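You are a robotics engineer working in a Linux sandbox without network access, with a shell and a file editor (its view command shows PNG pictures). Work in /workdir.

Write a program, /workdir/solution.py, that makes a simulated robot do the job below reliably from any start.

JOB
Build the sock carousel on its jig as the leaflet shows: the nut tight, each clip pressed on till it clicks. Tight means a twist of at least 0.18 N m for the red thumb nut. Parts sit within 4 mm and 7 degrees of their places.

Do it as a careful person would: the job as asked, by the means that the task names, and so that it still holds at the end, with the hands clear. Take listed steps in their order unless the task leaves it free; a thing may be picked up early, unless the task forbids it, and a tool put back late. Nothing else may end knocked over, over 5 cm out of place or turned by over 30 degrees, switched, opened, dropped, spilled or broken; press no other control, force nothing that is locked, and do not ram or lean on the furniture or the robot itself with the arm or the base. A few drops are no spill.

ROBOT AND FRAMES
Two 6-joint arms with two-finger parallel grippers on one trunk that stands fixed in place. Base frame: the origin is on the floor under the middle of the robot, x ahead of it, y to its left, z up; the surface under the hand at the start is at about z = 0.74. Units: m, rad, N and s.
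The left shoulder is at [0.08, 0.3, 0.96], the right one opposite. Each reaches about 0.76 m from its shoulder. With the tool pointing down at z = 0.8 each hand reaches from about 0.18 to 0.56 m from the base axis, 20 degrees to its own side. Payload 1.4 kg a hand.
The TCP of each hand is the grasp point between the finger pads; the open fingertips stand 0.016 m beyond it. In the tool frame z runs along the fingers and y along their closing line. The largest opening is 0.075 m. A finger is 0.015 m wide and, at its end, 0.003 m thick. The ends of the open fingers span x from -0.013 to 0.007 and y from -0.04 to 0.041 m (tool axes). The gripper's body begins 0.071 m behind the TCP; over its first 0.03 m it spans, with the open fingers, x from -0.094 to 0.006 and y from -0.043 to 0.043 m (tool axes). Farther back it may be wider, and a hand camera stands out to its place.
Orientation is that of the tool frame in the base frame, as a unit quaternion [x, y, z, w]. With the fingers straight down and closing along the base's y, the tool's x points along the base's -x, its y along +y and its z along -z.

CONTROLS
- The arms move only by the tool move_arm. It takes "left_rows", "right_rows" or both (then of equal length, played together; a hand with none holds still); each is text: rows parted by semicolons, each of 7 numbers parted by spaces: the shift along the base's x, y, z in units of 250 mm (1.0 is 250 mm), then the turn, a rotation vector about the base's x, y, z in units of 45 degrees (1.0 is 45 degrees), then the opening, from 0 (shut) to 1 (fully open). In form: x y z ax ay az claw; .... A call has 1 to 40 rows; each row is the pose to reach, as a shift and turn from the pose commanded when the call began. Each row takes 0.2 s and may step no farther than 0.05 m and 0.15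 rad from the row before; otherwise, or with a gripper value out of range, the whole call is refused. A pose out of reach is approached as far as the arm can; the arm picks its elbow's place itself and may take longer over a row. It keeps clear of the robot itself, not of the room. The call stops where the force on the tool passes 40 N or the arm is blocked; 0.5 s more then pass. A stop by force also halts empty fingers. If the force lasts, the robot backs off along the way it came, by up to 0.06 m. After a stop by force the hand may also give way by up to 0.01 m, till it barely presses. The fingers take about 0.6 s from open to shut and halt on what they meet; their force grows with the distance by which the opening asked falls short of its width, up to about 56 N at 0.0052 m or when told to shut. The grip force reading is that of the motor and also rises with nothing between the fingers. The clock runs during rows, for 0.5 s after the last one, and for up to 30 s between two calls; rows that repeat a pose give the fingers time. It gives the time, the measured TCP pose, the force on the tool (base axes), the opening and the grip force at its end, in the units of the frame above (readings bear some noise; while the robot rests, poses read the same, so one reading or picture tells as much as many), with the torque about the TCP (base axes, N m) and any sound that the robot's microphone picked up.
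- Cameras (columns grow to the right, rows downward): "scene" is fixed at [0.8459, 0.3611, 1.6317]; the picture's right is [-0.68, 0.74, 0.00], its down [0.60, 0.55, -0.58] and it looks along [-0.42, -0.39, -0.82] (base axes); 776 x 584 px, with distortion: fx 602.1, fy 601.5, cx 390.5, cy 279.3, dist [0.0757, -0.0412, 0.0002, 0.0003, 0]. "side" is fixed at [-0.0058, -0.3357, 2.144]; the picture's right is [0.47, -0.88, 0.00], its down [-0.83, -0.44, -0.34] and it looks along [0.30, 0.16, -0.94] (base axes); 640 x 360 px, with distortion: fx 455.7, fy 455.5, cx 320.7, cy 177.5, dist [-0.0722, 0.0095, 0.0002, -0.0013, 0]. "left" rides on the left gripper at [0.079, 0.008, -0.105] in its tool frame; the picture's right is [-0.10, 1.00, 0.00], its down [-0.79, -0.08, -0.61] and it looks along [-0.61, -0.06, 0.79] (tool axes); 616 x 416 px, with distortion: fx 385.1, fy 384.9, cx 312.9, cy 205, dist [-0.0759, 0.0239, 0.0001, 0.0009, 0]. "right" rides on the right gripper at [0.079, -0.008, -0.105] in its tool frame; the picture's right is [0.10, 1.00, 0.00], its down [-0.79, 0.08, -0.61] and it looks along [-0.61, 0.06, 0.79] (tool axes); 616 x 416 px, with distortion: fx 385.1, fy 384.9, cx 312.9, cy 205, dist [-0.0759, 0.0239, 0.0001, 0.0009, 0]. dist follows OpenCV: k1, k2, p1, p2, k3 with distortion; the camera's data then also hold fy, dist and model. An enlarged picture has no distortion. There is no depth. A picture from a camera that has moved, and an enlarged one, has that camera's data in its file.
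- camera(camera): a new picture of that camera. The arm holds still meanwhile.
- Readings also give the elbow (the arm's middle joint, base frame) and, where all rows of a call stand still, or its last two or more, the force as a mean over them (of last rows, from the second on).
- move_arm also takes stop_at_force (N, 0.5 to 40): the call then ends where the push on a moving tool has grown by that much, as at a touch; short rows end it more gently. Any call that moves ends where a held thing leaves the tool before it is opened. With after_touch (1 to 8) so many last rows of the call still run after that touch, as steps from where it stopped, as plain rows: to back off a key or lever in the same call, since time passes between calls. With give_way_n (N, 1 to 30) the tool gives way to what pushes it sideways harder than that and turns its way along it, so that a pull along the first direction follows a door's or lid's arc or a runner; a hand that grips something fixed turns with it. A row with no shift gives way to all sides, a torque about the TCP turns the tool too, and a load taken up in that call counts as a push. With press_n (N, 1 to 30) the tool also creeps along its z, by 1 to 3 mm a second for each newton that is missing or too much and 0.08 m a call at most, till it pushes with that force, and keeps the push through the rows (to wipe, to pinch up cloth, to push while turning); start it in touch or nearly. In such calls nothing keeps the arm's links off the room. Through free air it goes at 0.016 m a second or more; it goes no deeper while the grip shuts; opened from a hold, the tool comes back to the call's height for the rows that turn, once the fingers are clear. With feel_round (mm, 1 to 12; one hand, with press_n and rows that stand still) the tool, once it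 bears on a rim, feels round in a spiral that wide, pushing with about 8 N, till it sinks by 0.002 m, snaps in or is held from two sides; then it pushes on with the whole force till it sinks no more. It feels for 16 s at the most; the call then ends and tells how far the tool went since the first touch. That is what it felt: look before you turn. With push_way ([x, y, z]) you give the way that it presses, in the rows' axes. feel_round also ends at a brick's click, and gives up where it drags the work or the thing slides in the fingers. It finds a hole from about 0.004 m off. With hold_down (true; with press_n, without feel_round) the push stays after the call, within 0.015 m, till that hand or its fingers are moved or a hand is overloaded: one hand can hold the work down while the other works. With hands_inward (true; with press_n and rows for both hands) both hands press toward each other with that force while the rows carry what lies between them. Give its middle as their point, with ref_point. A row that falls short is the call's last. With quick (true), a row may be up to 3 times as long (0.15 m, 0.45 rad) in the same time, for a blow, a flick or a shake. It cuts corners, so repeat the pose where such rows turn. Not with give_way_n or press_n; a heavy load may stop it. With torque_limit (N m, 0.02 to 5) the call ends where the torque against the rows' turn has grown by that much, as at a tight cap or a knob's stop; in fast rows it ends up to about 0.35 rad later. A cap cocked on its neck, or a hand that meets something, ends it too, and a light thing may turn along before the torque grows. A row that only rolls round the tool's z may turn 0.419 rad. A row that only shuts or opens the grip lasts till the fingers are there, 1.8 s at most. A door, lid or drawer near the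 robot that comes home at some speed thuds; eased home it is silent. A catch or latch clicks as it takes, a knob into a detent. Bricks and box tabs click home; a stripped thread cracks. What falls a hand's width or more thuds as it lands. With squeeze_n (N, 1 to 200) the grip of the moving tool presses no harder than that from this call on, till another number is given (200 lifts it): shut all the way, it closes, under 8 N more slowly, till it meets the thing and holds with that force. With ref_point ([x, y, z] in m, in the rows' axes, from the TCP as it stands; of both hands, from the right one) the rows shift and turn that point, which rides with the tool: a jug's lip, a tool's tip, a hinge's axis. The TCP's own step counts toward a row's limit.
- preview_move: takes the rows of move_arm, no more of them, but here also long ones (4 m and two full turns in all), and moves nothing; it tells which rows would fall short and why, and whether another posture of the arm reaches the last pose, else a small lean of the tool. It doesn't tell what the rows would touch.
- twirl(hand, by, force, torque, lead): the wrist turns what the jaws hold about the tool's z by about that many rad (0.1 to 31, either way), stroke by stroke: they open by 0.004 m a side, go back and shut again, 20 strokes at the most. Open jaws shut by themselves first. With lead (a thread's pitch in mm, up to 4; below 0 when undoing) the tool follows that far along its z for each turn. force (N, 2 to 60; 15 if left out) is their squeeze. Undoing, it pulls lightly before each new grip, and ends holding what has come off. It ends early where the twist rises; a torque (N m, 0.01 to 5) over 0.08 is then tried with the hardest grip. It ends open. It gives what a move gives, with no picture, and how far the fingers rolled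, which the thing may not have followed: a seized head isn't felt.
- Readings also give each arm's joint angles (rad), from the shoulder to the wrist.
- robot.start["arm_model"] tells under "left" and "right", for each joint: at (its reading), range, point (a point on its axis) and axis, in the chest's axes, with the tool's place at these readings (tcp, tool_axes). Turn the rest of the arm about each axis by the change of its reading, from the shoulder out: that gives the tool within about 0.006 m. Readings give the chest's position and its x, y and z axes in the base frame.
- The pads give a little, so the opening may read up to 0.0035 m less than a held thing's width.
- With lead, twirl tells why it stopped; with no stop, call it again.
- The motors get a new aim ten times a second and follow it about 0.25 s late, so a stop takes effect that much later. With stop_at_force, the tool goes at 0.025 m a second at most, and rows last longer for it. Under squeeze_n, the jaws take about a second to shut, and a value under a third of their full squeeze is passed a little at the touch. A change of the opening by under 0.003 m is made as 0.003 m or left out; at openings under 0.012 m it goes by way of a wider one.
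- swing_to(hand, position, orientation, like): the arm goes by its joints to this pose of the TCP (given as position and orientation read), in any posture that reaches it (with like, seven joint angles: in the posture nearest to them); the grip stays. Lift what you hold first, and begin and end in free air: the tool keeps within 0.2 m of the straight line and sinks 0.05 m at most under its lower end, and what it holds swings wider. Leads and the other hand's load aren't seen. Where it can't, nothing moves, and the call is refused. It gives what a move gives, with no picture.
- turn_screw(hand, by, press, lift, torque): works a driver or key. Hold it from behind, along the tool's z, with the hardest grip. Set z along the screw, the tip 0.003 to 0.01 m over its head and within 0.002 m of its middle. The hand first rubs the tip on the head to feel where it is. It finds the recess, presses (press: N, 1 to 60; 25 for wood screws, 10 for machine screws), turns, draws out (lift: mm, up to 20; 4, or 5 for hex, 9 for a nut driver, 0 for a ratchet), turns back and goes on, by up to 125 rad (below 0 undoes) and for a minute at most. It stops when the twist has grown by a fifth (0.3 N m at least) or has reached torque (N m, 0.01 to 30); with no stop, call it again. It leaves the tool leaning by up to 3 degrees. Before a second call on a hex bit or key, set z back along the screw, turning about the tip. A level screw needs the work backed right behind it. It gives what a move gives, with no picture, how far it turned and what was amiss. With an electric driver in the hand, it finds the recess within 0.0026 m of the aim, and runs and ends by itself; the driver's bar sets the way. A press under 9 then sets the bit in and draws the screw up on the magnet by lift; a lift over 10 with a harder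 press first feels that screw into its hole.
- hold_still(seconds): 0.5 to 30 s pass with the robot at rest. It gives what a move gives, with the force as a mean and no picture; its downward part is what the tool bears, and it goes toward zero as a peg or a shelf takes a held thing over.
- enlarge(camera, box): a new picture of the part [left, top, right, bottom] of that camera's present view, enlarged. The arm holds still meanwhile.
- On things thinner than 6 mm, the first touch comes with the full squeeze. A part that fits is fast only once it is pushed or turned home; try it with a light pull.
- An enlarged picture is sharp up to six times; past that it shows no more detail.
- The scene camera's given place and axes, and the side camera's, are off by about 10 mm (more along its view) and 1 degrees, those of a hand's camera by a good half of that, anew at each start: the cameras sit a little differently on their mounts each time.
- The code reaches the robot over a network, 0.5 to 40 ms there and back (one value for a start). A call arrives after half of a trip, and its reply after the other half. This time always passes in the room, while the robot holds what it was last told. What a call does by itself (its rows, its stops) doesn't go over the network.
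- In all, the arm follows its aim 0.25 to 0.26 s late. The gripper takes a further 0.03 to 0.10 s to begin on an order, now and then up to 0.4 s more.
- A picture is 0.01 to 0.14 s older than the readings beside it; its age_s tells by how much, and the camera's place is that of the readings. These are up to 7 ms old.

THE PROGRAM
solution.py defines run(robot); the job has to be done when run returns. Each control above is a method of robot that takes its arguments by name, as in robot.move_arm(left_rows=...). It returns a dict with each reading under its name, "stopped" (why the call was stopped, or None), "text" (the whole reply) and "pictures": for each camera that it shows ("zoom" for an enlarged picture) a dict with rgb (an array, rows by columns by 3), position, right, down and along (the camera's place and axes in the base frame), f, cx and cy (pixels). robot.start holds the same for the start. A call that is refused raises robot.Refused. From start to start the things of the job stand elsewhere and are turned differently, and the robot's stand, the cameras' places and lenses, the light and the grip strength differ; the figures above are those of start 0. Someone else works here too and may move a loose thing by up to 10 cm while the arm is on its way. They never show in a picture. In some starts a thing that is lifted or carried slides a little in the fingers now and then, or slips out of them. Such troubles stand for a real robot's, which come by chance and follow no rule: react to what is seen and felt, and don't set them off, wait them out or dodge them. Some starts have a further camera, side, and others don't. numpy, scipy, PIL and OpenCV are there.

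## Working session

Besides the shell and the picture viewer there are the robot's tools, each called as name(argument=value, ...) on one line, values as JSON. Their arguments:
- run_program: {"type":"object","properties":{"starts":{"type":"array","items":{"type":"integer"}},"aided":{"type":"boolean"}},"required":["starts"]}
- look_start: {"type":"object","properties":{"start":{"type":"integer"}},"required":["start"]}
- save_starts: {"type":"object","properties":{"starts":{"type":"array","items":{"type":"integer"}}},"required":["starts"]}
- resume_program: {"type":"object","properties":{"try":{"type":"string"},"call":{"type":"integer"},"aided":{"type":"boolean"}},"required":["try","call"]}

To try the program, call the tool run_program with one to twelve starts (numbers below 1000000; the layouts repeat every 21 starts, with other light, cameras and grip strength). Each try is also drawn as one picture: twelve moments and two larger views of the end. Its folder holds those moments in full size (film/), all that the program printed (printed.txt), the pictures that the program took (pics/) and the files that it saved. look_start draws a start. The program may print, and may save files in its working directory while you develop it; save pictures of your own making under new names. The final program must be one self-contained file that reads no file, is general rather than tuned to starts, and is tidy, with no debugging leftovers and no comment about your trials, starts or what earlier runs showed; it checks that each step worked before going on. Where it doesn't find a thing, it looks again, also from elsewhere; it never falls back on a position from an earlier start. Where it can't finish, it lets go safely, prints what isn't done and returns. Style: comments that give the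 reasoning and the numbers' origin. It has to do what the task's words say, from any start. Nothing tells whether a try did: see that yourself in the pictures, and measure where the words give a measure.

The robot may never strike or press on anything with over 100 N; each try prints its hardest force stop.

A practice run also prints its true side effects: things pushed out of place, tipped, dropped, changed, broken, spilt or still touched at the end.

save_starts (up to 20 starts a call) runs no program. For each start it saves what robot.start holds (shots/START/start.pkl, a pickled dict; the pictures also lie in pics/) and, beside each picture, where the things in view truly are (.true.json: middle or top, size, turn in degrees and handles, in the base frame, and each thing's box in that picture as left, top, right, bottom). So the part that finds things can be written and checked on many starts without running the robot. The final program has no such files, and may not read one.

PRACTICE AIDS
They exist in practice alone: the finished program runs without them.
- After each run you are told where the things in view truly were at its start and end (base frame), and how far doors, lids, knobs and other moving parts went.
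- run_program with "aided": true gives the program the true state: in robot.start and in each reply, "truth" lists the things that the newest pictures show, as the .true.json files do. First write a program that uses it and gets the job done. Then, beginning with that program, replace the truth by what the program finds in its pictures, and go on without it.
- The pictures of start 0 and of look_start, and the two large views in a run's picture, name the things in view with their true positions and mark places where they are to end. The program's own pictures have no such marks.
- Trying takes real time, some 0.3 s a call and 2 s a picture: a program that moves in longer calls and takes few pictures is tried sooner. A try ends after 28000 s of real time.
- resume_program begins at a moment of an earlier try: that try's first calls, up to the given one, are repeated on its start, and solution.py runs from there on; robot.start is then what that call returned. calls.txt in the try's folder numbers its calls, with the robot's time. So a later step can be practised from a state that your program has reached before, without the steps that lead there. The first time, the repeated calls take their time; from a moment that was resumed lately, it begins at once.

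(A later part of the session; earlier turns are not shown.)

run_program(starts=[210,211,225,228,233,236,240,243,248,251,254,259])

```text
start 210: the program ran to its end; ended at 1837 s after 1241 calls; force stops 0; side effects: none; picture: runs/045_start210/film.png
truly, at the start (base frame, m): carousel arm middle [0.434, 0.199, 0.75], turned 5.0 degrees; carousel arm middle [0.537, 0.332, 0.75], turned -11.0 degrees; carousel arm middle [0.607, 0.035, 0.75], turned -87.0 degrees; carousel arm middle [0.379, 0.094, 0.75], turned -87.0 degrees; carousel arm middle [0.385, 0.268, 0.75], turned -34.0 degrees; clamp disc middle [0.618, 0.261, 0.746], turned 115.0 degrees; red thumb nut middle [0.516, 0.119, 0.748], turned 167.0 degrees; yellow sock clip middle [0.361, -0.33, 0.758], turned 73.0 degrees; yellow sock clip middle [0.316, -0.515, 0.746], turned -21.0 degrees; yellow sock clip middle [0.406, -0.431, 0.758], turned 133.0 degrees; yellow sock clip middle [0.272, -0.455, 0.746], turned 54.0 degrees; yellow sock clip middle [0.526, -0.336, 0.758], turned -19.0 degrees; blue sock clip middle [0.477, -0.512, 0.748], turned -100.0 degrees; blue sock clip middle [0.453, -0.486, 0.748], turned 69.0 degrees; blue sock clip middle [0.354, -0.279, 0.748], turned 44.0 degrees; blue sock clip middle [0.611, -0.252, 0.748], turned -55.0 degrees
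truly, at the end (base frame, m): carousel arm middle [0.494, -0.033, 0.83], turned 65.0 degrees; carousel arm middle [0.481, -0.173, 0.83], turned -76.0 degrees; carousel arm middle [0.406, -0.055, 0.83], turned 141.0 degrees; carousel arm middle [0.401, -0.14, 0.83], turned -149.0 degrees; carousel arm middle [0.539, -0.108, 0.83], turned -5.0 degrees; clamp disc middle [0.464, -0.102, 0.838], turned 112.0 degrees; red thumb nut middle [0.464, -0.101, 0.852], turned 172.0 degrees; yellow sock clip middle [0.408, -0.056, 0.856], turned 140.0 degrees; yellow sock clip middle [0.536, -0.107, 0.856], turned 174.0 degrees; yellow sock clip middle [0.481, -0.171, 0.856], turned -77.0 degrees; yellow sock clip middle [0.493, -0.035, 0.856], turned -114.0 degrees; yellow sock clip middle [0.402, -0.139, 0.856], turned 32.0 degrees; blue sock clip middle [0.586, -0.112, 0.86], turned 174.0 degrees; blue sock clip middle [0.514, 0.01, 0.86], turned -114.0 degrees; blue sock clip middle [0.492, -0.219, 0.86], turned 104.0 degrees; blue sock clip middle [0.36, -0.165, 0.86], turned 31.0 degrees
The carousel is built.

start 211: the program ran to its end; ended at 1892 s after 1231 calls; force stops 0; side effects: none; picture: runs/045_start211/film.png
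truly, at the start (base frame, m): carousel arm middle [0.299, 0.226, 0.75], turned -39.0 degrees; carousel arm middle [0.486, 0.536, 0.75], turned 127.0 degrees; carousel arm middle [0.037, 0.61, 0.75], turned 163.0 degrees; carousel arm middle [0.275, 0.702, 0.75], turned -2.0 degrees; carousel arm middle [0.241, 0.398, 0.75], turned 52.0 degrees; clamp disc middle [0.325, 0.492, 0.746], turned 9.0 degrees; red thumb nut middle [0.174, 0.63, 0.748], turned -80.0 degrees; yellow sock clip middle [0.32, 0.157, 0.746], turned 45.0 degrees; yellow sock clip middle [0.444, 0.119, 0.746], turned 129.0 degrees; yellow sock clip middle [0.648, 0.155, 0.758], turned 91.0 degrees; yellow sock clip middle [0.673, 0.003, 0.746], turned 64.0 degrees; yellow sock clip middle [0.649, -0.022, 0.746], turned 89.0 degrees; blue sock clip middle [0.754, 0.178, 0.748], turned -78.0 degrees; blue sock clip middle [0.577, -0.083, 0.748], turned -170.0 degrees; blue sock clip middle [0.549, 0.139, 0.76], turned -60.0 degrees; blue sock clip middle [0.631, 0.372, 0.748], turned -133.0 degrees
truly, at the end (base frame, m): carousel arm middle [0.325, 0.321, 0.83], turned -174.0 degrees; carousel arm middle [0.452, 0.38, 0.83], turned 43.0 degrees; carousel arm middle [0.386, 0.256, 0.83], turned -100.0 degrees; carousel arm middle [0.368, 0.396, 0.83], turned 115.0 degrees; carousel arm middle [0.464, 0.294, 0.83], turned -28.0 degrees; clamp disc middle [0.399, 0.33, 0.838], turned -23.0 degrees; red thumb nut middle [0.399, 0.329, 0.852], turned -97.0 degrees; yellow sock clip middle [0.328, 0.321, 0.856], turned 6.0 degrees; yellow sock clip middle [0.386, 0.259, 0.856], turned 81.0 degrees; yellow sock clip middle [0.451, 0.378, 0.856], turned -137.0 degrees; yellow sock clip middle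 [0.368, 0.394, 0.856], turned -65.0 degrees; yellow sock clip middle [0.462, 0.295, 0.856], turned 153.0 degrees; blue sock clip middle [0.347, 0.439, 0.86], turned -66.0 degrees; blue sock clip middle [0.487, 0.413, 0.86], turned -136.0 degrees; blue sock clip middle [0.278, 0.316, 0.86], turned 7.0 degrees; blue sock clip middle [0.377, 0.209, 0.86], turned 80.0 degrees
The carousel is built.

start 225: the program ran to its end; ended at 1485 s after 1083 calls; force stops 0; side effects: none; picture: runs/045_start225/film.png
truly, at the start (base frame, m): carousel arm middle [0.483, 0.271, 0.75], turned 14.0 degrees; carousel arm middle [0.288, 0.016, 0.75], turned -108.0 degrees; carousel arm middle [0.363, 0.418, 0.75], turned -179.0 degrees; carousel arm middle [0.672, 0.345, 0.75], turned -25.0 degrees; carousel arm middle [0.48, 0.462, 0.75], turned -116.0 degrees; clamp disc middle [0.697, 0.435, 0.746], turned -166.0 degrees; red thumb nut middle [0.385, 0.32, 0.748], turned 114.0 degrees; yellow sock clip middle [0.523, -0.206, 0.758], turned 14.0 degrees; yellow sock clip middle [0.441, -0.283, 0.746], turned 35.0 degrees; yellow sock clip middle [0.55, -0.32, 0.746], turned 147.0 degrees; yellow sock clip middle [0.451, -0.077, 0.746], turned 25.0 degrees; yellow sock clip middle [0.562, -0.037, 0.746], turned -41.0 degrees; blue sock clip middle [0.435, -0.21, 0.76], turned -129.0 degrees; blue sock clip middle [0.613, -0.275, 0.748], turned -126.0 degrees; blue sock clip middle [0.649, 0.022, 0.748], turned 93.0 degrees; blue sock clip middle [0.371, -0.028, 0.748], turned -88.0 degrees
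truly, at the end (base frame, m): carousel arm middle [0.489, 0.171, 0.83], turned 72.0 degrees; carousel arm middle [0.491, 0.03, 0.83], turned -70.0 degrees; carousel arm middle [0.405, 0.057, 0.83], turned -145.0 degrees; carousel arm middle [0.54, 0.1, 0.83], turned -1.0 degrees; carousel arm middle [0.405, 0.144, 0.83], turned 145.0 degrees; clamp disc middle [0.465, 0.1, 0.838], turned -160.0 degrees; red thumb nut middle [0.465, 0.101, 0.852], turned 132.0 degrees; yellow sock clip middle [0.488, 0.169, 0.856], turned -108.0 degrees; yellow sock clip middle [0.49, 0.032, 0.856], turned -70.0 degrees; yellow sock clip middle [0.538, 0.1, 0.856], turned -1.0 degrees; yellow sock clip middle [0.407, 0.143, 0.856], turned -34.0 degrees; yellow sock clip middle [0.407, 0.059, 0.856], turned -145.0 degrees; blue sock clip middle [0.503, 0.217, 0.86], turned -107.0 degrees; blue sock clip middle [0.507, -0.014, 0.86], turned -71.0 degrees; blue sock clip middle [0.588, 0.099, 0.86], turned -1.0 degrees; blue sock clip middle [0.366, 0.03, 0.86], turned -145.0 degrees
The carousel is built.

start 228: the program ran to its end; ended at 1634 s after 1079 calls; force stops 0; side effects: none; picture: runs/045_start228/film.png
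truly, at the start (base frame, m): carousel arm middle [0.514, 0.142, 0.75], turned 42.0 degrees; carousel arm middle [0.538, -0.144, 0.75], turned -93.0 degrees; carousel arm middle [0.293, 0.174, 0.75], turned -115.0 degrees; carousel arm middle [0.227, 0.423, 0.75], turned -3.0 degrees; carousel arm middle [0.472, 0.26, 0.75], turned -169.0 degrees; clamp disc middle [0.232, 0.059, 0.746], turned 35.0 degrees; red thumb nut middle [0.187, 0.261, 0.748], turned -128.0 degrees; yellow sock clip middle [0.492, -0.275, 0.746], turned 35.0 degrees; yellow sock clip middle [0.199, -0.31, 0.746], turned 33.0 degrees; yellow sock clip middle [0.234, -0.292, 0.746], turned 133.0 degrees; yellow sock clip middle [0.175, -0.397, 0.746], turned 97.0 degrees; yellow sock clip middle [0.272, -0.421, 0.758], turned 50.0 degrees; blue sock clip middle [0.347, -0.368, 0.76], turned -139.0 degrees; blue sock clip middle [0.18, -0.132, 0.748], turned 160.0 degrees; blue sock clip middle [0.358, -0.269, 0.748], turned -62.0 degrees; blue sock clip middle [0.441, -0.45, 0.76], turned -173.0 degrees
truly, at the end (base frame, m): carousel arm middle [0.382, -0.17, 0.83], turned -77.0 degrees; carousel arm middle [0.302, -0.137, 0.83], turned -148.0 degrees; carousel arm middle [0.439, -0.103, 0.83], turned -3.0 degrees; carousel arm middle [0.392, -0.029, 0.83], turned 69.0 degrees; carousel arm middle [0.305, -0.052, 0.83], turned 143.0 degrees; clamp disc middle [0.365, -0.098, 0.838], turned 31.0 degrees; red thumb nut middle [0.364, -0.098, 0.852], turned -119.0 degrees; yellow sock clip middle [0.307, -0.053, 0.856], turned -39.0 degrees; yellow sock clip middle [0.391, -0.031, 0.856], turned 69.0 degrees; yellow sock clip middle [0.437, -0.103, 0.856], turned 176.0 degrees; yellow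 sock clip middle [0.304, -0.136, 0.856], turned 32.0 degrees; yellow sock clip middle [0.381, -0.168, 0.856], turned 103.0 degrees; blue sock clip middle [0.261, -0.163, 0.86], turned 30.0 degrees; blue sock clip middle [0.393, -0.216, 0.86], turned 103.0 degrees; blue sock clip middle [0.267, -0.023, 0.86], turned -38.0 degrees; blue sock clip middle [0.486, -0.105, 0.86], turned 177.0 degrees
The carousel is built.

start 233: the program ran to its end; ended at 1304 s after 920 calls; force stops 0; side effects: none; picture: runs/045_start233/film.png
truly, at the start (base frame, m): carousel arm middle [0.364, 0.24, 0.75], turned 120.0 degrees; carousel arm middle [0.477, 0.269, 0.75], turned 130.0 degrees; carousel arm middle [0.332, 0.343, 0.75], turned -161.0 degrees; carousel arm middle [0.223, 0.476, 0.75], turned 22.0 degrees; carousel arm middle [0.417, 0.485, 0.75], turned 81.0 degrees; clamp disc middle [0.335, 0.455, 0.746], turned -21.0 degrees; red thumb nut middle [0.636, 0.311, 0.748], turned 156.0 degrees; yellow sock clip middle [0.434, -0.331, 0.747], turned -133.0 degrees; yellow sock clip middle [0.178, -0.096, 0.746], turned 103.0 degrees; yellow sock clip middle [0.504, -0.066, 0.746], turned 2.0 degrees; yellow sock clip middle [0.478, -0.247, 0.758], turned -16.0 degrees; yellow sock clip middle [0.327, -0.152, 0.746], turned 2.0 degrees; blue sock clip middle [0.382, -0.259, 0.76], turned -76.0 degrees; blue sock clip middle [0.316, -0.355, 0.748], turned -64.0 degrees; blue sock clip middle [0.178, -0.334, 0.748], turned 47.0 degrees; blue sock clip middle [0.526, -0.149, 0.748], turned -86.0 degrees
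truly, at the end (base frame, m): carousel arm middle [0.384, -0.022, 0.83], turned -74.0 degrees; carousel arm middle [0.392, 0.118, 0.83], turned 68.0 degrees; carousel arm middle [0.307, 0.097, 0.83], turned 140.0 degrees; carousel arm middle [0.302, 0.009, 0.83], turned -147.0 degrees; carousel arm middle [0.439, 0.045, 0.83], turned -3.0 degrees; clamp disc middle [0.365, 0.049, 0.838], turned -20.0 degrees; red thumb nut middle [0.364, 0.049, 0.852], turned 164.0 degrees; yellow sock clip middle [0.384, -0.02, 0.856], turned 105.0 degrees; yellow sock clip middle [0.391, 0.116, 0.856], turned -110.0 degrees; yellow sock clip middle [0.309, 0.095, 0.856], turned -40.0 degrees; yellow sock clip middle [0.437, 0.045, 0.856], turned 178.0 degrees; yellow sock clip middle [0.304, 0.01, 0.856], turned 32.0 degrees; blue sock clip middle [0.41, 0.162, 0.86], turned -112.0 degrees; blue sock clip middle [0.486, 0.042, 0.86], turned -2.0 degrees; blue sock clip middle [0.262, -0.017, 0.86], turned 32.0 degrees; blue sock clip middle [0.397, -0.068, 0.86], turned -74.0 degrees
The carousel is built.

start 236: the program ran to its end; ended at 1548 s after 1046 calls; force stops 0; side effects: none; picture: runs/045_start236/film.png
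truly, at the start (base frame, m): carousel arm middle [0.366, 0.421, 0.75], turned -1.0 degrees; carousel arm middle [0.551, 0.193, 0.75], turned -22.0 degrees; carousel arm middle [0.578, 0.35, 0.75], turned -170.0 degrees; carousel arm middle [0.401, 0.307, 0.75], turned -99.0 degrees; carousel arm middle [0.397, 0.57, 0.75], turned -87.0 degrees; clamp disc middle [0.271, 0.346, 0.746], turned 104.0 degrees; red thumb nut middle [0.337, 0.339, 0.748], turned -106.0 degrees; yellow sock clip middle [0.36, -0.081, 0.746], turned 153.0 degrees; yellow sock clip middle [0.332, -0.329, 0.746], turned 134.0 degrees; yellow sock clip middle [0.438, -0.368, 0.746], turned -45.0 degrees; yellow sock clip middle [0.27, -0.232, 0.758], turned -112.0 degrees; yellow sock clip middle [0.572, -0.023, 0.746], turned 98.0 degrees; blue sock clip middle [0.322, -0.236, 0.76], turned 117.0 degrees; blue sock clip middle [0.235, -0.084, 0.748], turned -77.0 degrees; blue sock clip middle [0.244, -0.032, 0.748], turned 115.0 degrees; blue sock clip middle [0.453, -0.226, 0.76], turned -115.0 degrees
truly, at the end (base frame, m): carousel arm middle [0.441, -0.017, 0.83], turned -69.0 degrees; carousel arm middle [0.489, 0.055, 0.83], turned 2.0 degrees; carousel arm middle [0.352, 0.092, 0.83], turned 147.0 degrees; carousel arm middle [0.356, 0.006, 0.83], turned -142.0 degrees; carousel arm middle [0.436, 0.123, 0.83], turned 73.0 degrees; clamp disc middle [0.415, 0.052, 0.838], turned 110.0 degrees; red thumb nut middle [0.414, 0.052, 0.852], turned -18.0 degrees; yellow sock clip middle [0.358, 0.007, 0.856], turned -143.0 degrees; yellow sock clip middle [0.44, -0.015, 0.856], turned 110.0 degrees; yellow sock clip middle [0.487, 0.055, 0.856], turned 2.0 degrees; yellow sock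 clip middle [0.354, 0.091, 0.856], turned -32.0 degrees; yellow sock clip middle [0.435, 0.121, 0.856], turned -107.0 degrees; blue sock clip middle [0.458, -0.062, 0.86], turned -68.0 degrees; blue sock clip middle [0.319, -0.024, 0.86], turned 38.0 degrees; blue sock clip middle [0.45, 0.168, 0.86], turned -107.0 degrees; blue sock clip middle [0.312, 0.118, 0.86], turned -32.0 degrees
The carousel is built.

start 240: the program ran to its end; ended at 1364 s after 929 calls; force stops 0; side effects: none; picture: runs/045_start240/film.png
truly, at the start (base frame, m): carousel arm middle [0.566, 0.144, 0.75], turned 49.0 degrees; carousel arm middle [0.301, 0.451, 0.75], turned -176.0 degrees; carousel arm middle [0.285, 0.278, 0.75], turned -159.0 degrees; carousel arm middle [0.515, 0.357, 0.75], turned -179.0 degrees; carousel arm middle [0.273, 0.169, 0.75], turned 124.0 degrees; clamp disc middle [0.38, 0.184, 0.746], turned -144.0 degrees; red thumb nut middle [0.389, 0.3, 0.748], turned -123.0 degrees; yellow sock clip middle [0.37, -0.261, 0.758], turned -12.0 degrees; yellow sock clip middle [0.52, -0.191, 0.746], turned -105.0 degrees; yellow sock clip middle [0.229, 0.018, 0.746], turned -119.0 degrees; yellow sock clip middle [0.257, -0.387, 0.746], turned -13.0 degrees; yellow sock clip middle [0.552, -0.339, 0.753], turned -2.0 degrees; blue sock clip middle [0.364, -0.15, 0.748], turned 175.0 degrees; blue sock clip middle [0.47, -0.178, 0.748], turned -97.0 degrees; blue sock clip middle [0.248, -0.12, 0.748], turned 10.0 degrees; blue sock clip middle [0.246, -0.203, 0.753], turned 109.0 degrees
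truly, at the end (base frame, m): carousel arm middle [0.438, -0.072, 0.83], turned -71.0 degrees; carousel arm middle [0.44, 0.067, 0.83], turned 69.0 degrees; carousel arm middle [0.354, -0.045, 0.83], turned -146.0 degrees; carousel arm middle [0.354, 0.042, 0.83], turned 143.0 degrees; carousel arm middle [0.489, -0.005, 0.83], turned -3.0 degrees; clamp disc middle [0.415, -0.002, 0.838], turned -5.0 degrees; red thumb nut middle [0.415, -0.002, 0.852], turned -113.0 degrees; yellow sock clip middle [0.356, -0.043, 0.856], turned -147.0 degrees; yellow sock clip middle [0.44, 0.065, 0.856], turned -110.0 degrees; yellow sock clip middle [0.437, -0.07, 0.856], turned -72.0 degrees; yellow sock clip middle [0.487, -0.005, 0.856], turned 176.0 degrees; yellow sock clip middle [0.356, 0.04, 0.856], turned -36.0 degrees; blue sock clip middle [0.453, -0.117, 0.86], turned 108.0 degrees; blue sock clip middle [0.316, 0.07, 0.86], turned -36.0 degrees; blue sock clip middle [0.458, 0.112, 0.86], turned -110.0 degrees; blue sock clip middle [0.314, -0.071, 0.86], turned 34.0 degrees
The carousel is built.

start 243: the program ran to its end; ended at 1372 s after 969 calls; force stops 0; side effects: none; picture: runs/045_start243/film.png
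truly, at the start (base frame, m): carousel arm middle [0.429, 0.164, 0.75], turned 148.0 degrees; carousel arm middle [0.278, 0.307, 0.75], turned 0.0 degrees; carousel arm middle [0.445, 0.227, 0.75], turned 1.0 degrees; carousel arm middle [0.274, 0.447, 0.75], turned -122.0 degrees; carousel arm middle [0.614, 0.225, 0.75], turned -67.0 degrees; clamp disc middle [0.466, 0.336, 0.746], turned 105.0 degrees; red thumb nut middle [0.28, 0.13, 0.748], turned 90.0 degrees; yellow sock clip middle [0.236, -0.206, 0.746], turned 156.0 degrees; yellow sock clip middle [0.469, -0.332, 0.758], turned -132.0 degrees; yellow sock clip middle [0.329, -0.451, 0.746], turned -4.0 degrees; yellow sock clip middle [0.566, -0.132, 0.746], turned -29.0 degrees; yellow sock clip middle [0.264, -0.442, 0.747], turned -24.0 degrees; blue sock clip middle [0.235, -0.106, 0.748], turned -126.0 degrees; blue sock clip middle [0.359, -0.224, 0.748], turned 164.0 degrees; blue sock clip middle [0.267, -0.115, 0.748], turned 77.0 degrees; blue sock clip middle [0.4, -0.292, 0.76], turned -17.0 degrees
truly, at the end (base frame, m): carousel arm middle [0.356, -0.003, 0.83], turned 142.0 degrees; carousel arm middle [0.354, -0.091, 0.83], turned -144.0 degrees; carousel arm middle [0.434, -0.121, 0.83], turned -76.0 degrees; carousel arm middle [0.441, 0.021, 0.83], turned 69.0 degrees; carousel arm middle [0.489, -0.051, 0.83], turned -2.0 degrees; clamp disc middle [0.415, -0.049, 0.838], turned 114.0 degrees; red thumb nut middle [0.414, -0.049, 0.852], turned 93.0 degrees; yellow sock clip middle [0.358, -0.004, 0.856], turned -38.0 degrees; yellow sock clip middle [0.433, -0.118, 0.856], turned 104.0 degrees; yellow sock clip middle [0.44, 0.019, 0.856], turned -112.0 degrees; yellow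 sock clip middle [0.356, -0.09, 0.856], turned 36.0 degrees; yellow sock clip middle [0.487, -0.051, 0.856], turned 177.0 degrees; blue sock clip middle [0.446, -0.167, 0.86], turned 105.0 degrees; blue sock clip middle [0.318, 0.027, 0.86], turned -38.0 degrees; blue sock clip middle [0.315, -0.119, 0.86], turned 36.0 degrees; blue sock clip middle [0.458, 0.065, 0.86], turned -111.0 degrees
The carousel is built.

start 248: the program ran to its end; ended at 1549 s after 1124 calls; force stops 0; side effects: none; picture: runs/045_start248/film.png
truly, at the start (base frame, m): carousel arm middle [0.416, 0.261, 0.75], turned 15.0 degrees; carousel arm middle [0.563, 0.234, 0.75], turned 167.0 degrees; carousel arm middle [0.588, 0.159, 0.75], turned -18.0 degrees; carousel arm middle [0.322, 0.144, 0.75], turned -138.0 degrees; carousel arm middle [0.464, 0.541, 0.75], turned 177.0 degrees; clamp disc middle [0.475, 0.392, 0.746], turned -28.0 degrees; red thumb nut middle [0.3, 0.346, 0.748], turned -165.0 degrees; yellow sock clip middle [0.318, 0.027, 0.746], turned 119.0 degrees; yellow sock clip middle [0.641, -0.112, 0.746], turned 63.0 degrees; yellow sock clip middle [0.379, -0.382, 0.746], turned -52.0 degrees; yellow sock clip middle [0.539, -0.151, 0.746], turned -47.0 degrees; yellow sock clip middle [0.529, -0.411, 0.746], turned -55.0 degrees; blue sock clip middle [0.601, -0.258, 0.755], turned 3.0 degrees; blue sock clip middle [0.463, -0.203, 0.748], turned 31.0 degrees; blue sock clip middle [0.451, -0.288, 0.76], turned -22.0 degrees; blue sock clip middle [0.266, -0.27, 0.748], turned 98.0 degrees
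truly, at the end (base frame, m): carousel arm middle [0.489, -0.069, 0.83], turned -70.0 degrees; carousel arm middle [0.404, -0.043, 0.83], turned -144.0 degrees; carousel arm middle [0.54, 0.001, 0.83], turned 1.0 degrees; carousel arm middle [0.489, 0.071, 0.83], turned 71.0 degrees; carousel arm middle [0.404, 0.044, 0.83], turned 144.0 degrees; clamp disc middle [0.465, 0.001, 0.838], turned -169.0 degrees; red thumb nut middle [0.465, 0.001, 0.852], turned -116.0 degrees; yellow sock clip middle [0.406, 0.043, 0.856], turned -36.0 degrees; yellow sock clip middle [0.488, 0.069, 0.856], turned 70.0 degrees; yellow sock clip middle [0.488, -0.067, 0.856], turned -70.0 degrees; yellow sock clip middle [0.406, -0.042, 0.856], turned -144.0 degrees; yellow sock clip middle [0.537, 0.001, 0.856], turned 180.0 degrees; blue sock clip middle [0.504, 0.116, 0.86], turned -109.0 degrees; blue sock clip middle [0.366, -0.071, 0.86], turned 35.0 degrees; blue sock clip middle [0.505, -0.114, 0.86], turned -72.0 degrees; blue sock clip middle [0.587, 0.001, 0.86], turned -179.0 degrees
The carousel is built.

start 251: the program ran to its end; ended at 1541 s after 1046 calls; force stops 0; side effects: none; picture: runs/045_start251/film.png
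truly, at the start (base frame, m): carousel arm middle [0.359, 0.267, 0.75], turned -154.0 degrees; carousel arm middle [0.361, -0.001, 0.75], turned 177.0 degrees; carousel arm middle [0.276, 0.148, 0.75], turned 153.0 degrees; carousel arm middle [0.611, -0.081, 0.75], turned -78.0 degrees; carousel arm middle [0.628, 0.221, 0.75], turned -102.0 degrees; clamp disc middle [0.526, -0.016, 0.746], turned 8.0 degrees; red thumb nut middle [0.229, -0.039, 0.748], turned 89.0 degrees; yellow sock clip middle [0.416, -0.453, 0.758], turned 116.0 degrees; yellow sock clip middle [0.246, -0.522, 0.746], turned -167.0 degrees; yellow sock clip middle [0.215, -0.105, 0.746], turned -8.0 degrees; yellow sock clip middle [0.567, -0.365, 0.746], turned -55.0 degrees; yellow sock clip middle [0.297, -0.525, 0.746], turned -35.0 degrees; blue sock clip middle [0.487, -0.327, 0.748], turned -90.0 degrees; blue sock clip middle [0.551, -0.313, 0.748], turned 27.0 degrees; blue sock clip middle [0.304, -0.345, 0.748], turned 92.0 degrees; blue sock clip middle [0.602, -0.414, 0.748], turned -133.0 degrees
truly, at the end (base frame, m): carousel arm middle [0.356, -0.103, 0.83], turned 143.0 degrees; carousel arm middle [0.355, -0.192, 0.83], turned -144.0 degrees; carousel arm middle [0.438, -0.218, 0.83], turned -71.0 degrees; carousel arm middle [0.438, -0.078, 0.83], turned 72.0 degrees; carousel arm middle [0.49, -0.149, 0.83], turned -1.0 degrees; clamp disc middle [0.415, -0.148, 0.838], turned 22.0 degrees; red thumb nut middle [0.415, -0.148, 0.852], turned 94.0 degrees; yellow sock clip middle [0.357, -0.19, 0.856], turned 35.0 degrees; yellow sock clip middle [0.488, -0.149, 0.856], turned 0.0 degrees; yellow sock clip middle [0.438, -0.216, 0.856], turned 109.0 degrees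; yellow sock clip middle [0.358, -0.104, 0.856], turned 143.0 degrees; yellow sock clip middle [0.437, -0.08, 0.856], turned -107.0 degrees; blue sock clip middle [0.454, -0.263, 0.86], turned 109.0 degrees; blue sock clip middle [0.318, -0.074, 0.86], turned -38.0 degrees; blue sock clip middle [0.316, -0.22, 0.86], turned -144.0 degrees; blue sock clip middle [0.452, -0.032, 0.86], turned 72.0 degrees
The carousel is built.

start 254: the program ran to its end; ended at 1511 s after 1004 calls; force stops 0; side effects: none; picture: runs/045_start254/film.png
truly, at the start (base frame, m): carousel arm middle [0.364, 0.24, 0.75], turned 120.0 degrees; carousel arm middle [0.477, 0.269, 0.75], turned 130.0 degrees; carousel arm middle [0.332, 0.343, 0.75], turned -161.0 degrees; carousel arm middle [0.223, 0.476, 0.75], turned 22.0 degrees; carousel arm middle [0.417, 0.485, 0.75], turned 81.0 degrees; clamp disc middle [0.335, 0.455, 0.746], turned -21.0 degrees; red thumb nut middle [0.636, 0.311, 0.748], turned 156.0 degrees; yellow sock clip middle [0.434, -0.33, 0.747], turned -133.0 degrees; yellow sock clip middle [0.178, -0.096, 0.746], turned 103.0 degrees; yellow sock clip middle [0.504, -0.066, 0.746], turned 2.0 degrees; yellow sock clip middle [0.478, -0.246, 0.758], turned -16.0 degrees; yellow sock clip middle [0.327, -0.152, 0.746], turned 2.0 degrees; blue sock clip middle [0.382, -0.259, 0.76], turned -76.0 degrees; blue sock clip middle [0.316, -0.355, 0.748], turned -64.0 degrees; blue sock clip middle [0.178, -0.334, 0.748], turned 47.0 degrees; blue sock clip middle [0.526, -0.149, 0.748], turned -86.0 degrees
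truly, at the end (base frame, m): carousel arm middle [0.439, 0.046, 0.83], turned -2.0 degrees; carousel arm middle [0.303, 0.006, 0.83], turned -145.0 degrees; carousel arm middle [0.306, 0.093, 0.83], turned 143.0 degrees; carousel arm middle [0.389, 0.118, 0.83], turned 70.0 degrees; carousel arm middle [0.385, -0.023, 0.83], turned -73.0 degrees; clamp disc middle [0.364, 0.048, 0.838], turned -18.0 degrees; red thumb nut middle [0.365, 0.048, 0.852], turned 169.0 degrees; yellow sock clip middle [0.389, 0.115, 0.856], turned -109.0 degrees; yellow sock clip middle [0.385, -0.021, 0.856], turned -75.0 degrees; yellow sock clip middle [0.436, 0.047, 0.856], turned 179.0 degrees; yellow sock clip middle [0.308, 0.092, 0.856], turned -38.0 degrees; yellow sock clip middle [0.305, 0.007, 0.856], turned 36.0 degrees; blue sock clip middle [0.268, 0.122, 0.86], turned -37.0 degrees; blue sock clip middle [0.406, 0.162, 0.86], turned -110.0 degrees; blue sock clip middle [0.399, -0.069, 0.86], turned -75.0 degrees; blue sock clip middle [0.264, -0.021, 0.86], turned -144.0 degrees
The carousel is built.

start 259: the program ran to its end; ended at 1508 s after 1037 calls; force stops 0; side effects: none; picture: runs/045_start259/film.png
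truly, at the start (base frame, m): carousel arm middle [0.339, 0.269, 0.75], turned 84.0 degrees; carousel arm middle [0.618, -0.052, 0.75], turned -73.0 degrees; carousel arm middle [0.454, 0.229, 0.75], turned 106.0 degrees; carousel arm middle [0.463, 0.116, 0.75], turned -18.0 degrees; carousel arm middle [0.598, 0.259, 0.75], turned 174.0 degrees; clamp disc middle [0.328, 0.033, 0.746], turned 74.0 degrees; red thumb nut middle [0.502, 0.344, 0.748], turned 20.0 degrees; yellow sock clip middle [0.302, -0.446, 0.758], turned 37.0 degrees; yellow sock clip middle [0.273, -0.369, 0.746], turned 141.0 degrees; yellow sock clip middle [0.527, -0.438, 0.758], turned 48.0 degrees; yellow sock clip middle [0.384, -0.262, 0.746], turned 173.0 degrees; yellow sock clip middle [0.453, -0.305, 0.746], turned 179.0 degrees; blue sock clip middle [0.376, -0.521, 0.748], turned 107.0 degrees; blue sock clip middle [0.5, -0.399, 0.76], turned 162.0 degrees; blue sock clip middle [0.636, -0.373, 0.748], turned -28.0 degrees; blue sock clip middle [0.483, -0.451, 0.759], turned 48.0 degrees
truly, at the end (base frame, m): carousel arm middle [0.539, -0.092, 0.83], turned 5.0 degrees; carousel arm middle [0.484, -0.027, 0.83], turned 75.0 degrees; carousel arm middle [0.407, -0.145, 0.83], turned -140.0 degrees; carousel arm middle [0.49, -0.167, 0.83], turned -70.0 degrees; carousel arm middle [0.401, -0.058, 0.83], turned 148.0 degrees; clamp disc middle [0.465, -0.098, 0.838], turned 80.0 degrees; red thumb nut middle [0.464, -0.099, 0.852], turned 34.0 degrees; yellow sock clip middle [0.483, -0.029, 0.856], turned -105.0 degrees; yellow sock clip middle [0.409, -0.143, 0.856], turned 41.0 degrees; yellow sock clip middle [0.536, -0.092, 0.856], turned -175.0 degrees; yellow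 sock clip middle [0.489, -0.165, 0.856], turned 109.0 degrees; yellow sock clip middle [0.403, -0.059, 0.856], turned -32.0 degrees; blue sock clip middle [0.586, -0.087, 0.86], turned -175.0 degrees; blue sock clip middle [0.507, -0.212, 0.86], turned 110.0 degrees; blue sock clip middle [0.361, -0.033, 0.86], turned -32.0 degrees; blue sock clip middle [0.37, -0.175, 0.86], turned 39.0 degrees
The carousel is built.
```

```bash
cd /workdir && ls runs | grep 045 && cat ends.py && python ends.py 045 && for d in runs/045_*; do echo $d; cat $d/printed.txt | head -20; ls $d; done 2>&1 | head -120
```

```text
045_start210
045_start211
045_start225
045_start228
045_start233
045_start236
045_start240
045_start243
045_start248
045_start251
045_start254
045_start259
# python ends.py RUN: the end of each try, cropped round the jig
from dev import *
import glob,sys
ims=[];lab=[]
for d in sorted(glob.glob(f'runs/{sys.argv[1]}_start*')):
    f=sorted(glob.glob(d+'/film/*'))
    f=[x for x in f if x.endswith('png') or x.endswith('jpg')]
    im=np.array(Image.open(f[int(sys.argv[2]) if len(sys.argv)>2 else -1]).convert('RGB'))
    v=View(loadpic(d+'/pics/000_scene'));m,_=max((find_rim(View(loadpic(p[:-4]))) for p in glob.glob(d+'/pics/00[0-5]_s*.png')),key=lambda f:f[1])
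    u=(v.project(m+.02*Z)*im.shape[1]/v.size[0]).astype(int);r=int(100*im.shape[1]/776)
    im=np.pad(im,((r,r),(r,r),(0,0)))[u[1]:u[1]+2*r,u[0]:u[0]+2*r];ims.append(im);lab.append(d.split('start')[1])
grid(ims,'v/a.png',4,400,lab)
runs/045_start210
The carousel is built.
calls.txt
film
film.png
pics
printed.txt
solution.py
runs/045_start211
The carousel is built.
calls.txt
film
film.png
pics
printed.txt
solution.py
runs/045_start225
The carousel is built.
calls.txt
film
film.png
pics
printed.txt
solution.py
runs/045_start228
The carousel is built.
calls.txt
film
film.png
pics
printed.txt
solution.py
runs/045_start233
The carousel is built.
calls.txt
film
film.png
pics
printed.txt
solution.py
runs/045_start236
The carousel is built.
calls.txt
film
film.png
pics
printed.txt
solution.py
runs/045_start240
The carousel is built.
calls.txt
film
film.png
pics
printed.txt
solution.py
runs/045_start243
The carousel is built.
calls.txt
film
film.png
pics
printed.txt
solution.py
runs/045_start248
The carousel is built.
calls.txt
film
film.png
pics
printed.txt
solution.py
runs/045_start251
The carousel is built.
calls.txt
film
film.png
pics
printed.txt
solution.py
runs/045_start254
The carousel is built.
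calls.txt
film
film.png
pics
printed.txt
solution.py
runs/045_start259
The carousel is built.
calls.txt
film
film.png
pics
printed.txt
solution.py
```

View /workdir/v/a.png

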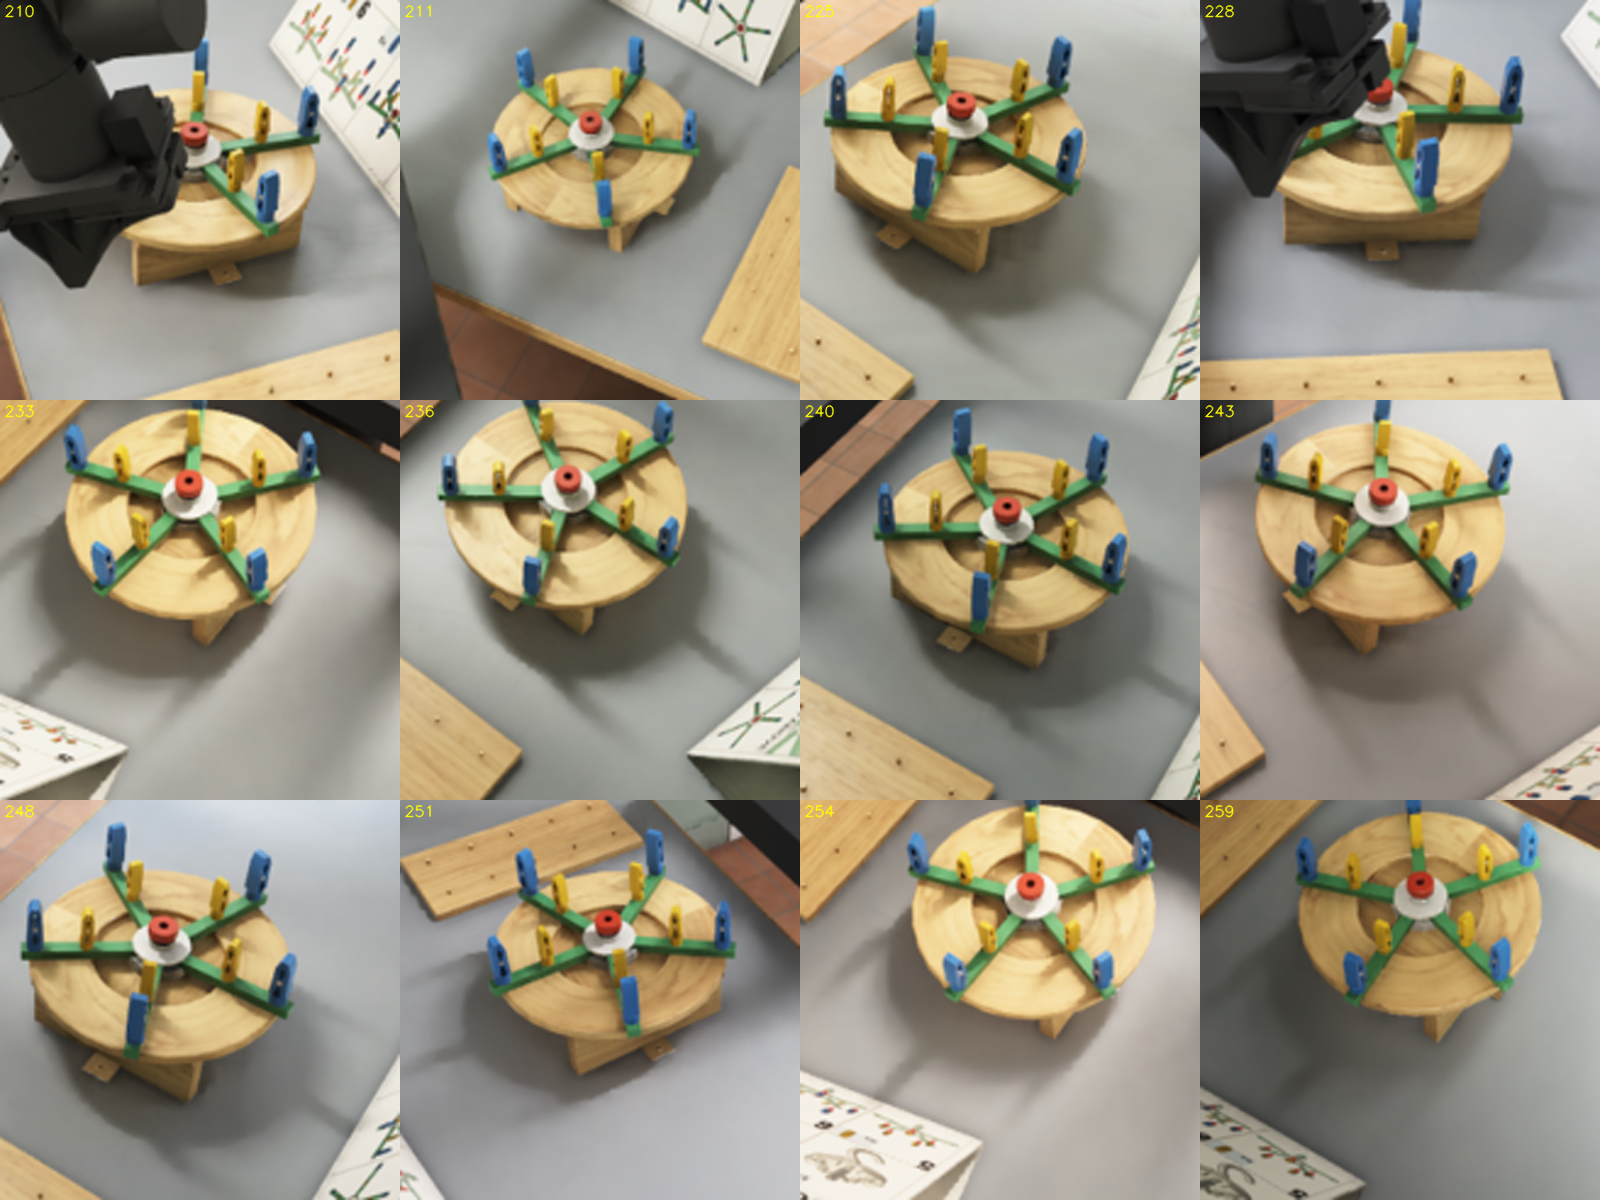

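```bash
cd /workdir && tail -8 runs/045_start210/calls.txt | cut -c1-250; ls runs/045_start210/pics | tail -20; ls runs/045_start228/pics | tail -12; for d in runs/045_*; do cmp $d/solution.py solution.py; done; cut -d' ' -f1-6 runs/045_start210/calls.txt | head -5; cat runs/045_*/calls.txt | grep -o -i -E "click[a-z]*|thud[a-z]*|slip[a-z]*|left the tool|leaves|crack[a-z]*|stopped[^;]*" | sort | uniq -c
```

```text
1234 1825.2 s camera
1235 1828.0 s move_arm
1236 1828.1 s camera
1237 1830.2 s move_arm
1238 1830.2 s camera
1239 1831.1 s move_arm
1240 1835.7 s move_arm
1241 1837.0 s move_arm
962_right.json
962_right.png
963_zoom.json
963_zoom.png
966_right.json
966_right.png
967_zoom.json
967_zoom.png
973_right.json
973_right.png
974_zoom.json
974_zoom.png
981_zoom.json
981_zoom.png
990_right.json
990_right.png
991_zoom.json
991_zoom.png
997_zoom.json
997_zoom.png
968_zoom.json
968_zoom.png
978_zoom.json
978_zoom.png
983_zoom.json
983_zoom.png
991_right.json
991_right.png
992_zoom.json
992_zoom.png
998_zoom.json
998_zoom.png
1 2.0 s move_arm
2 4.0 s move_arm
3 4.1 s camera
4 4.2 s camera
5 10.0 s move_arm
```

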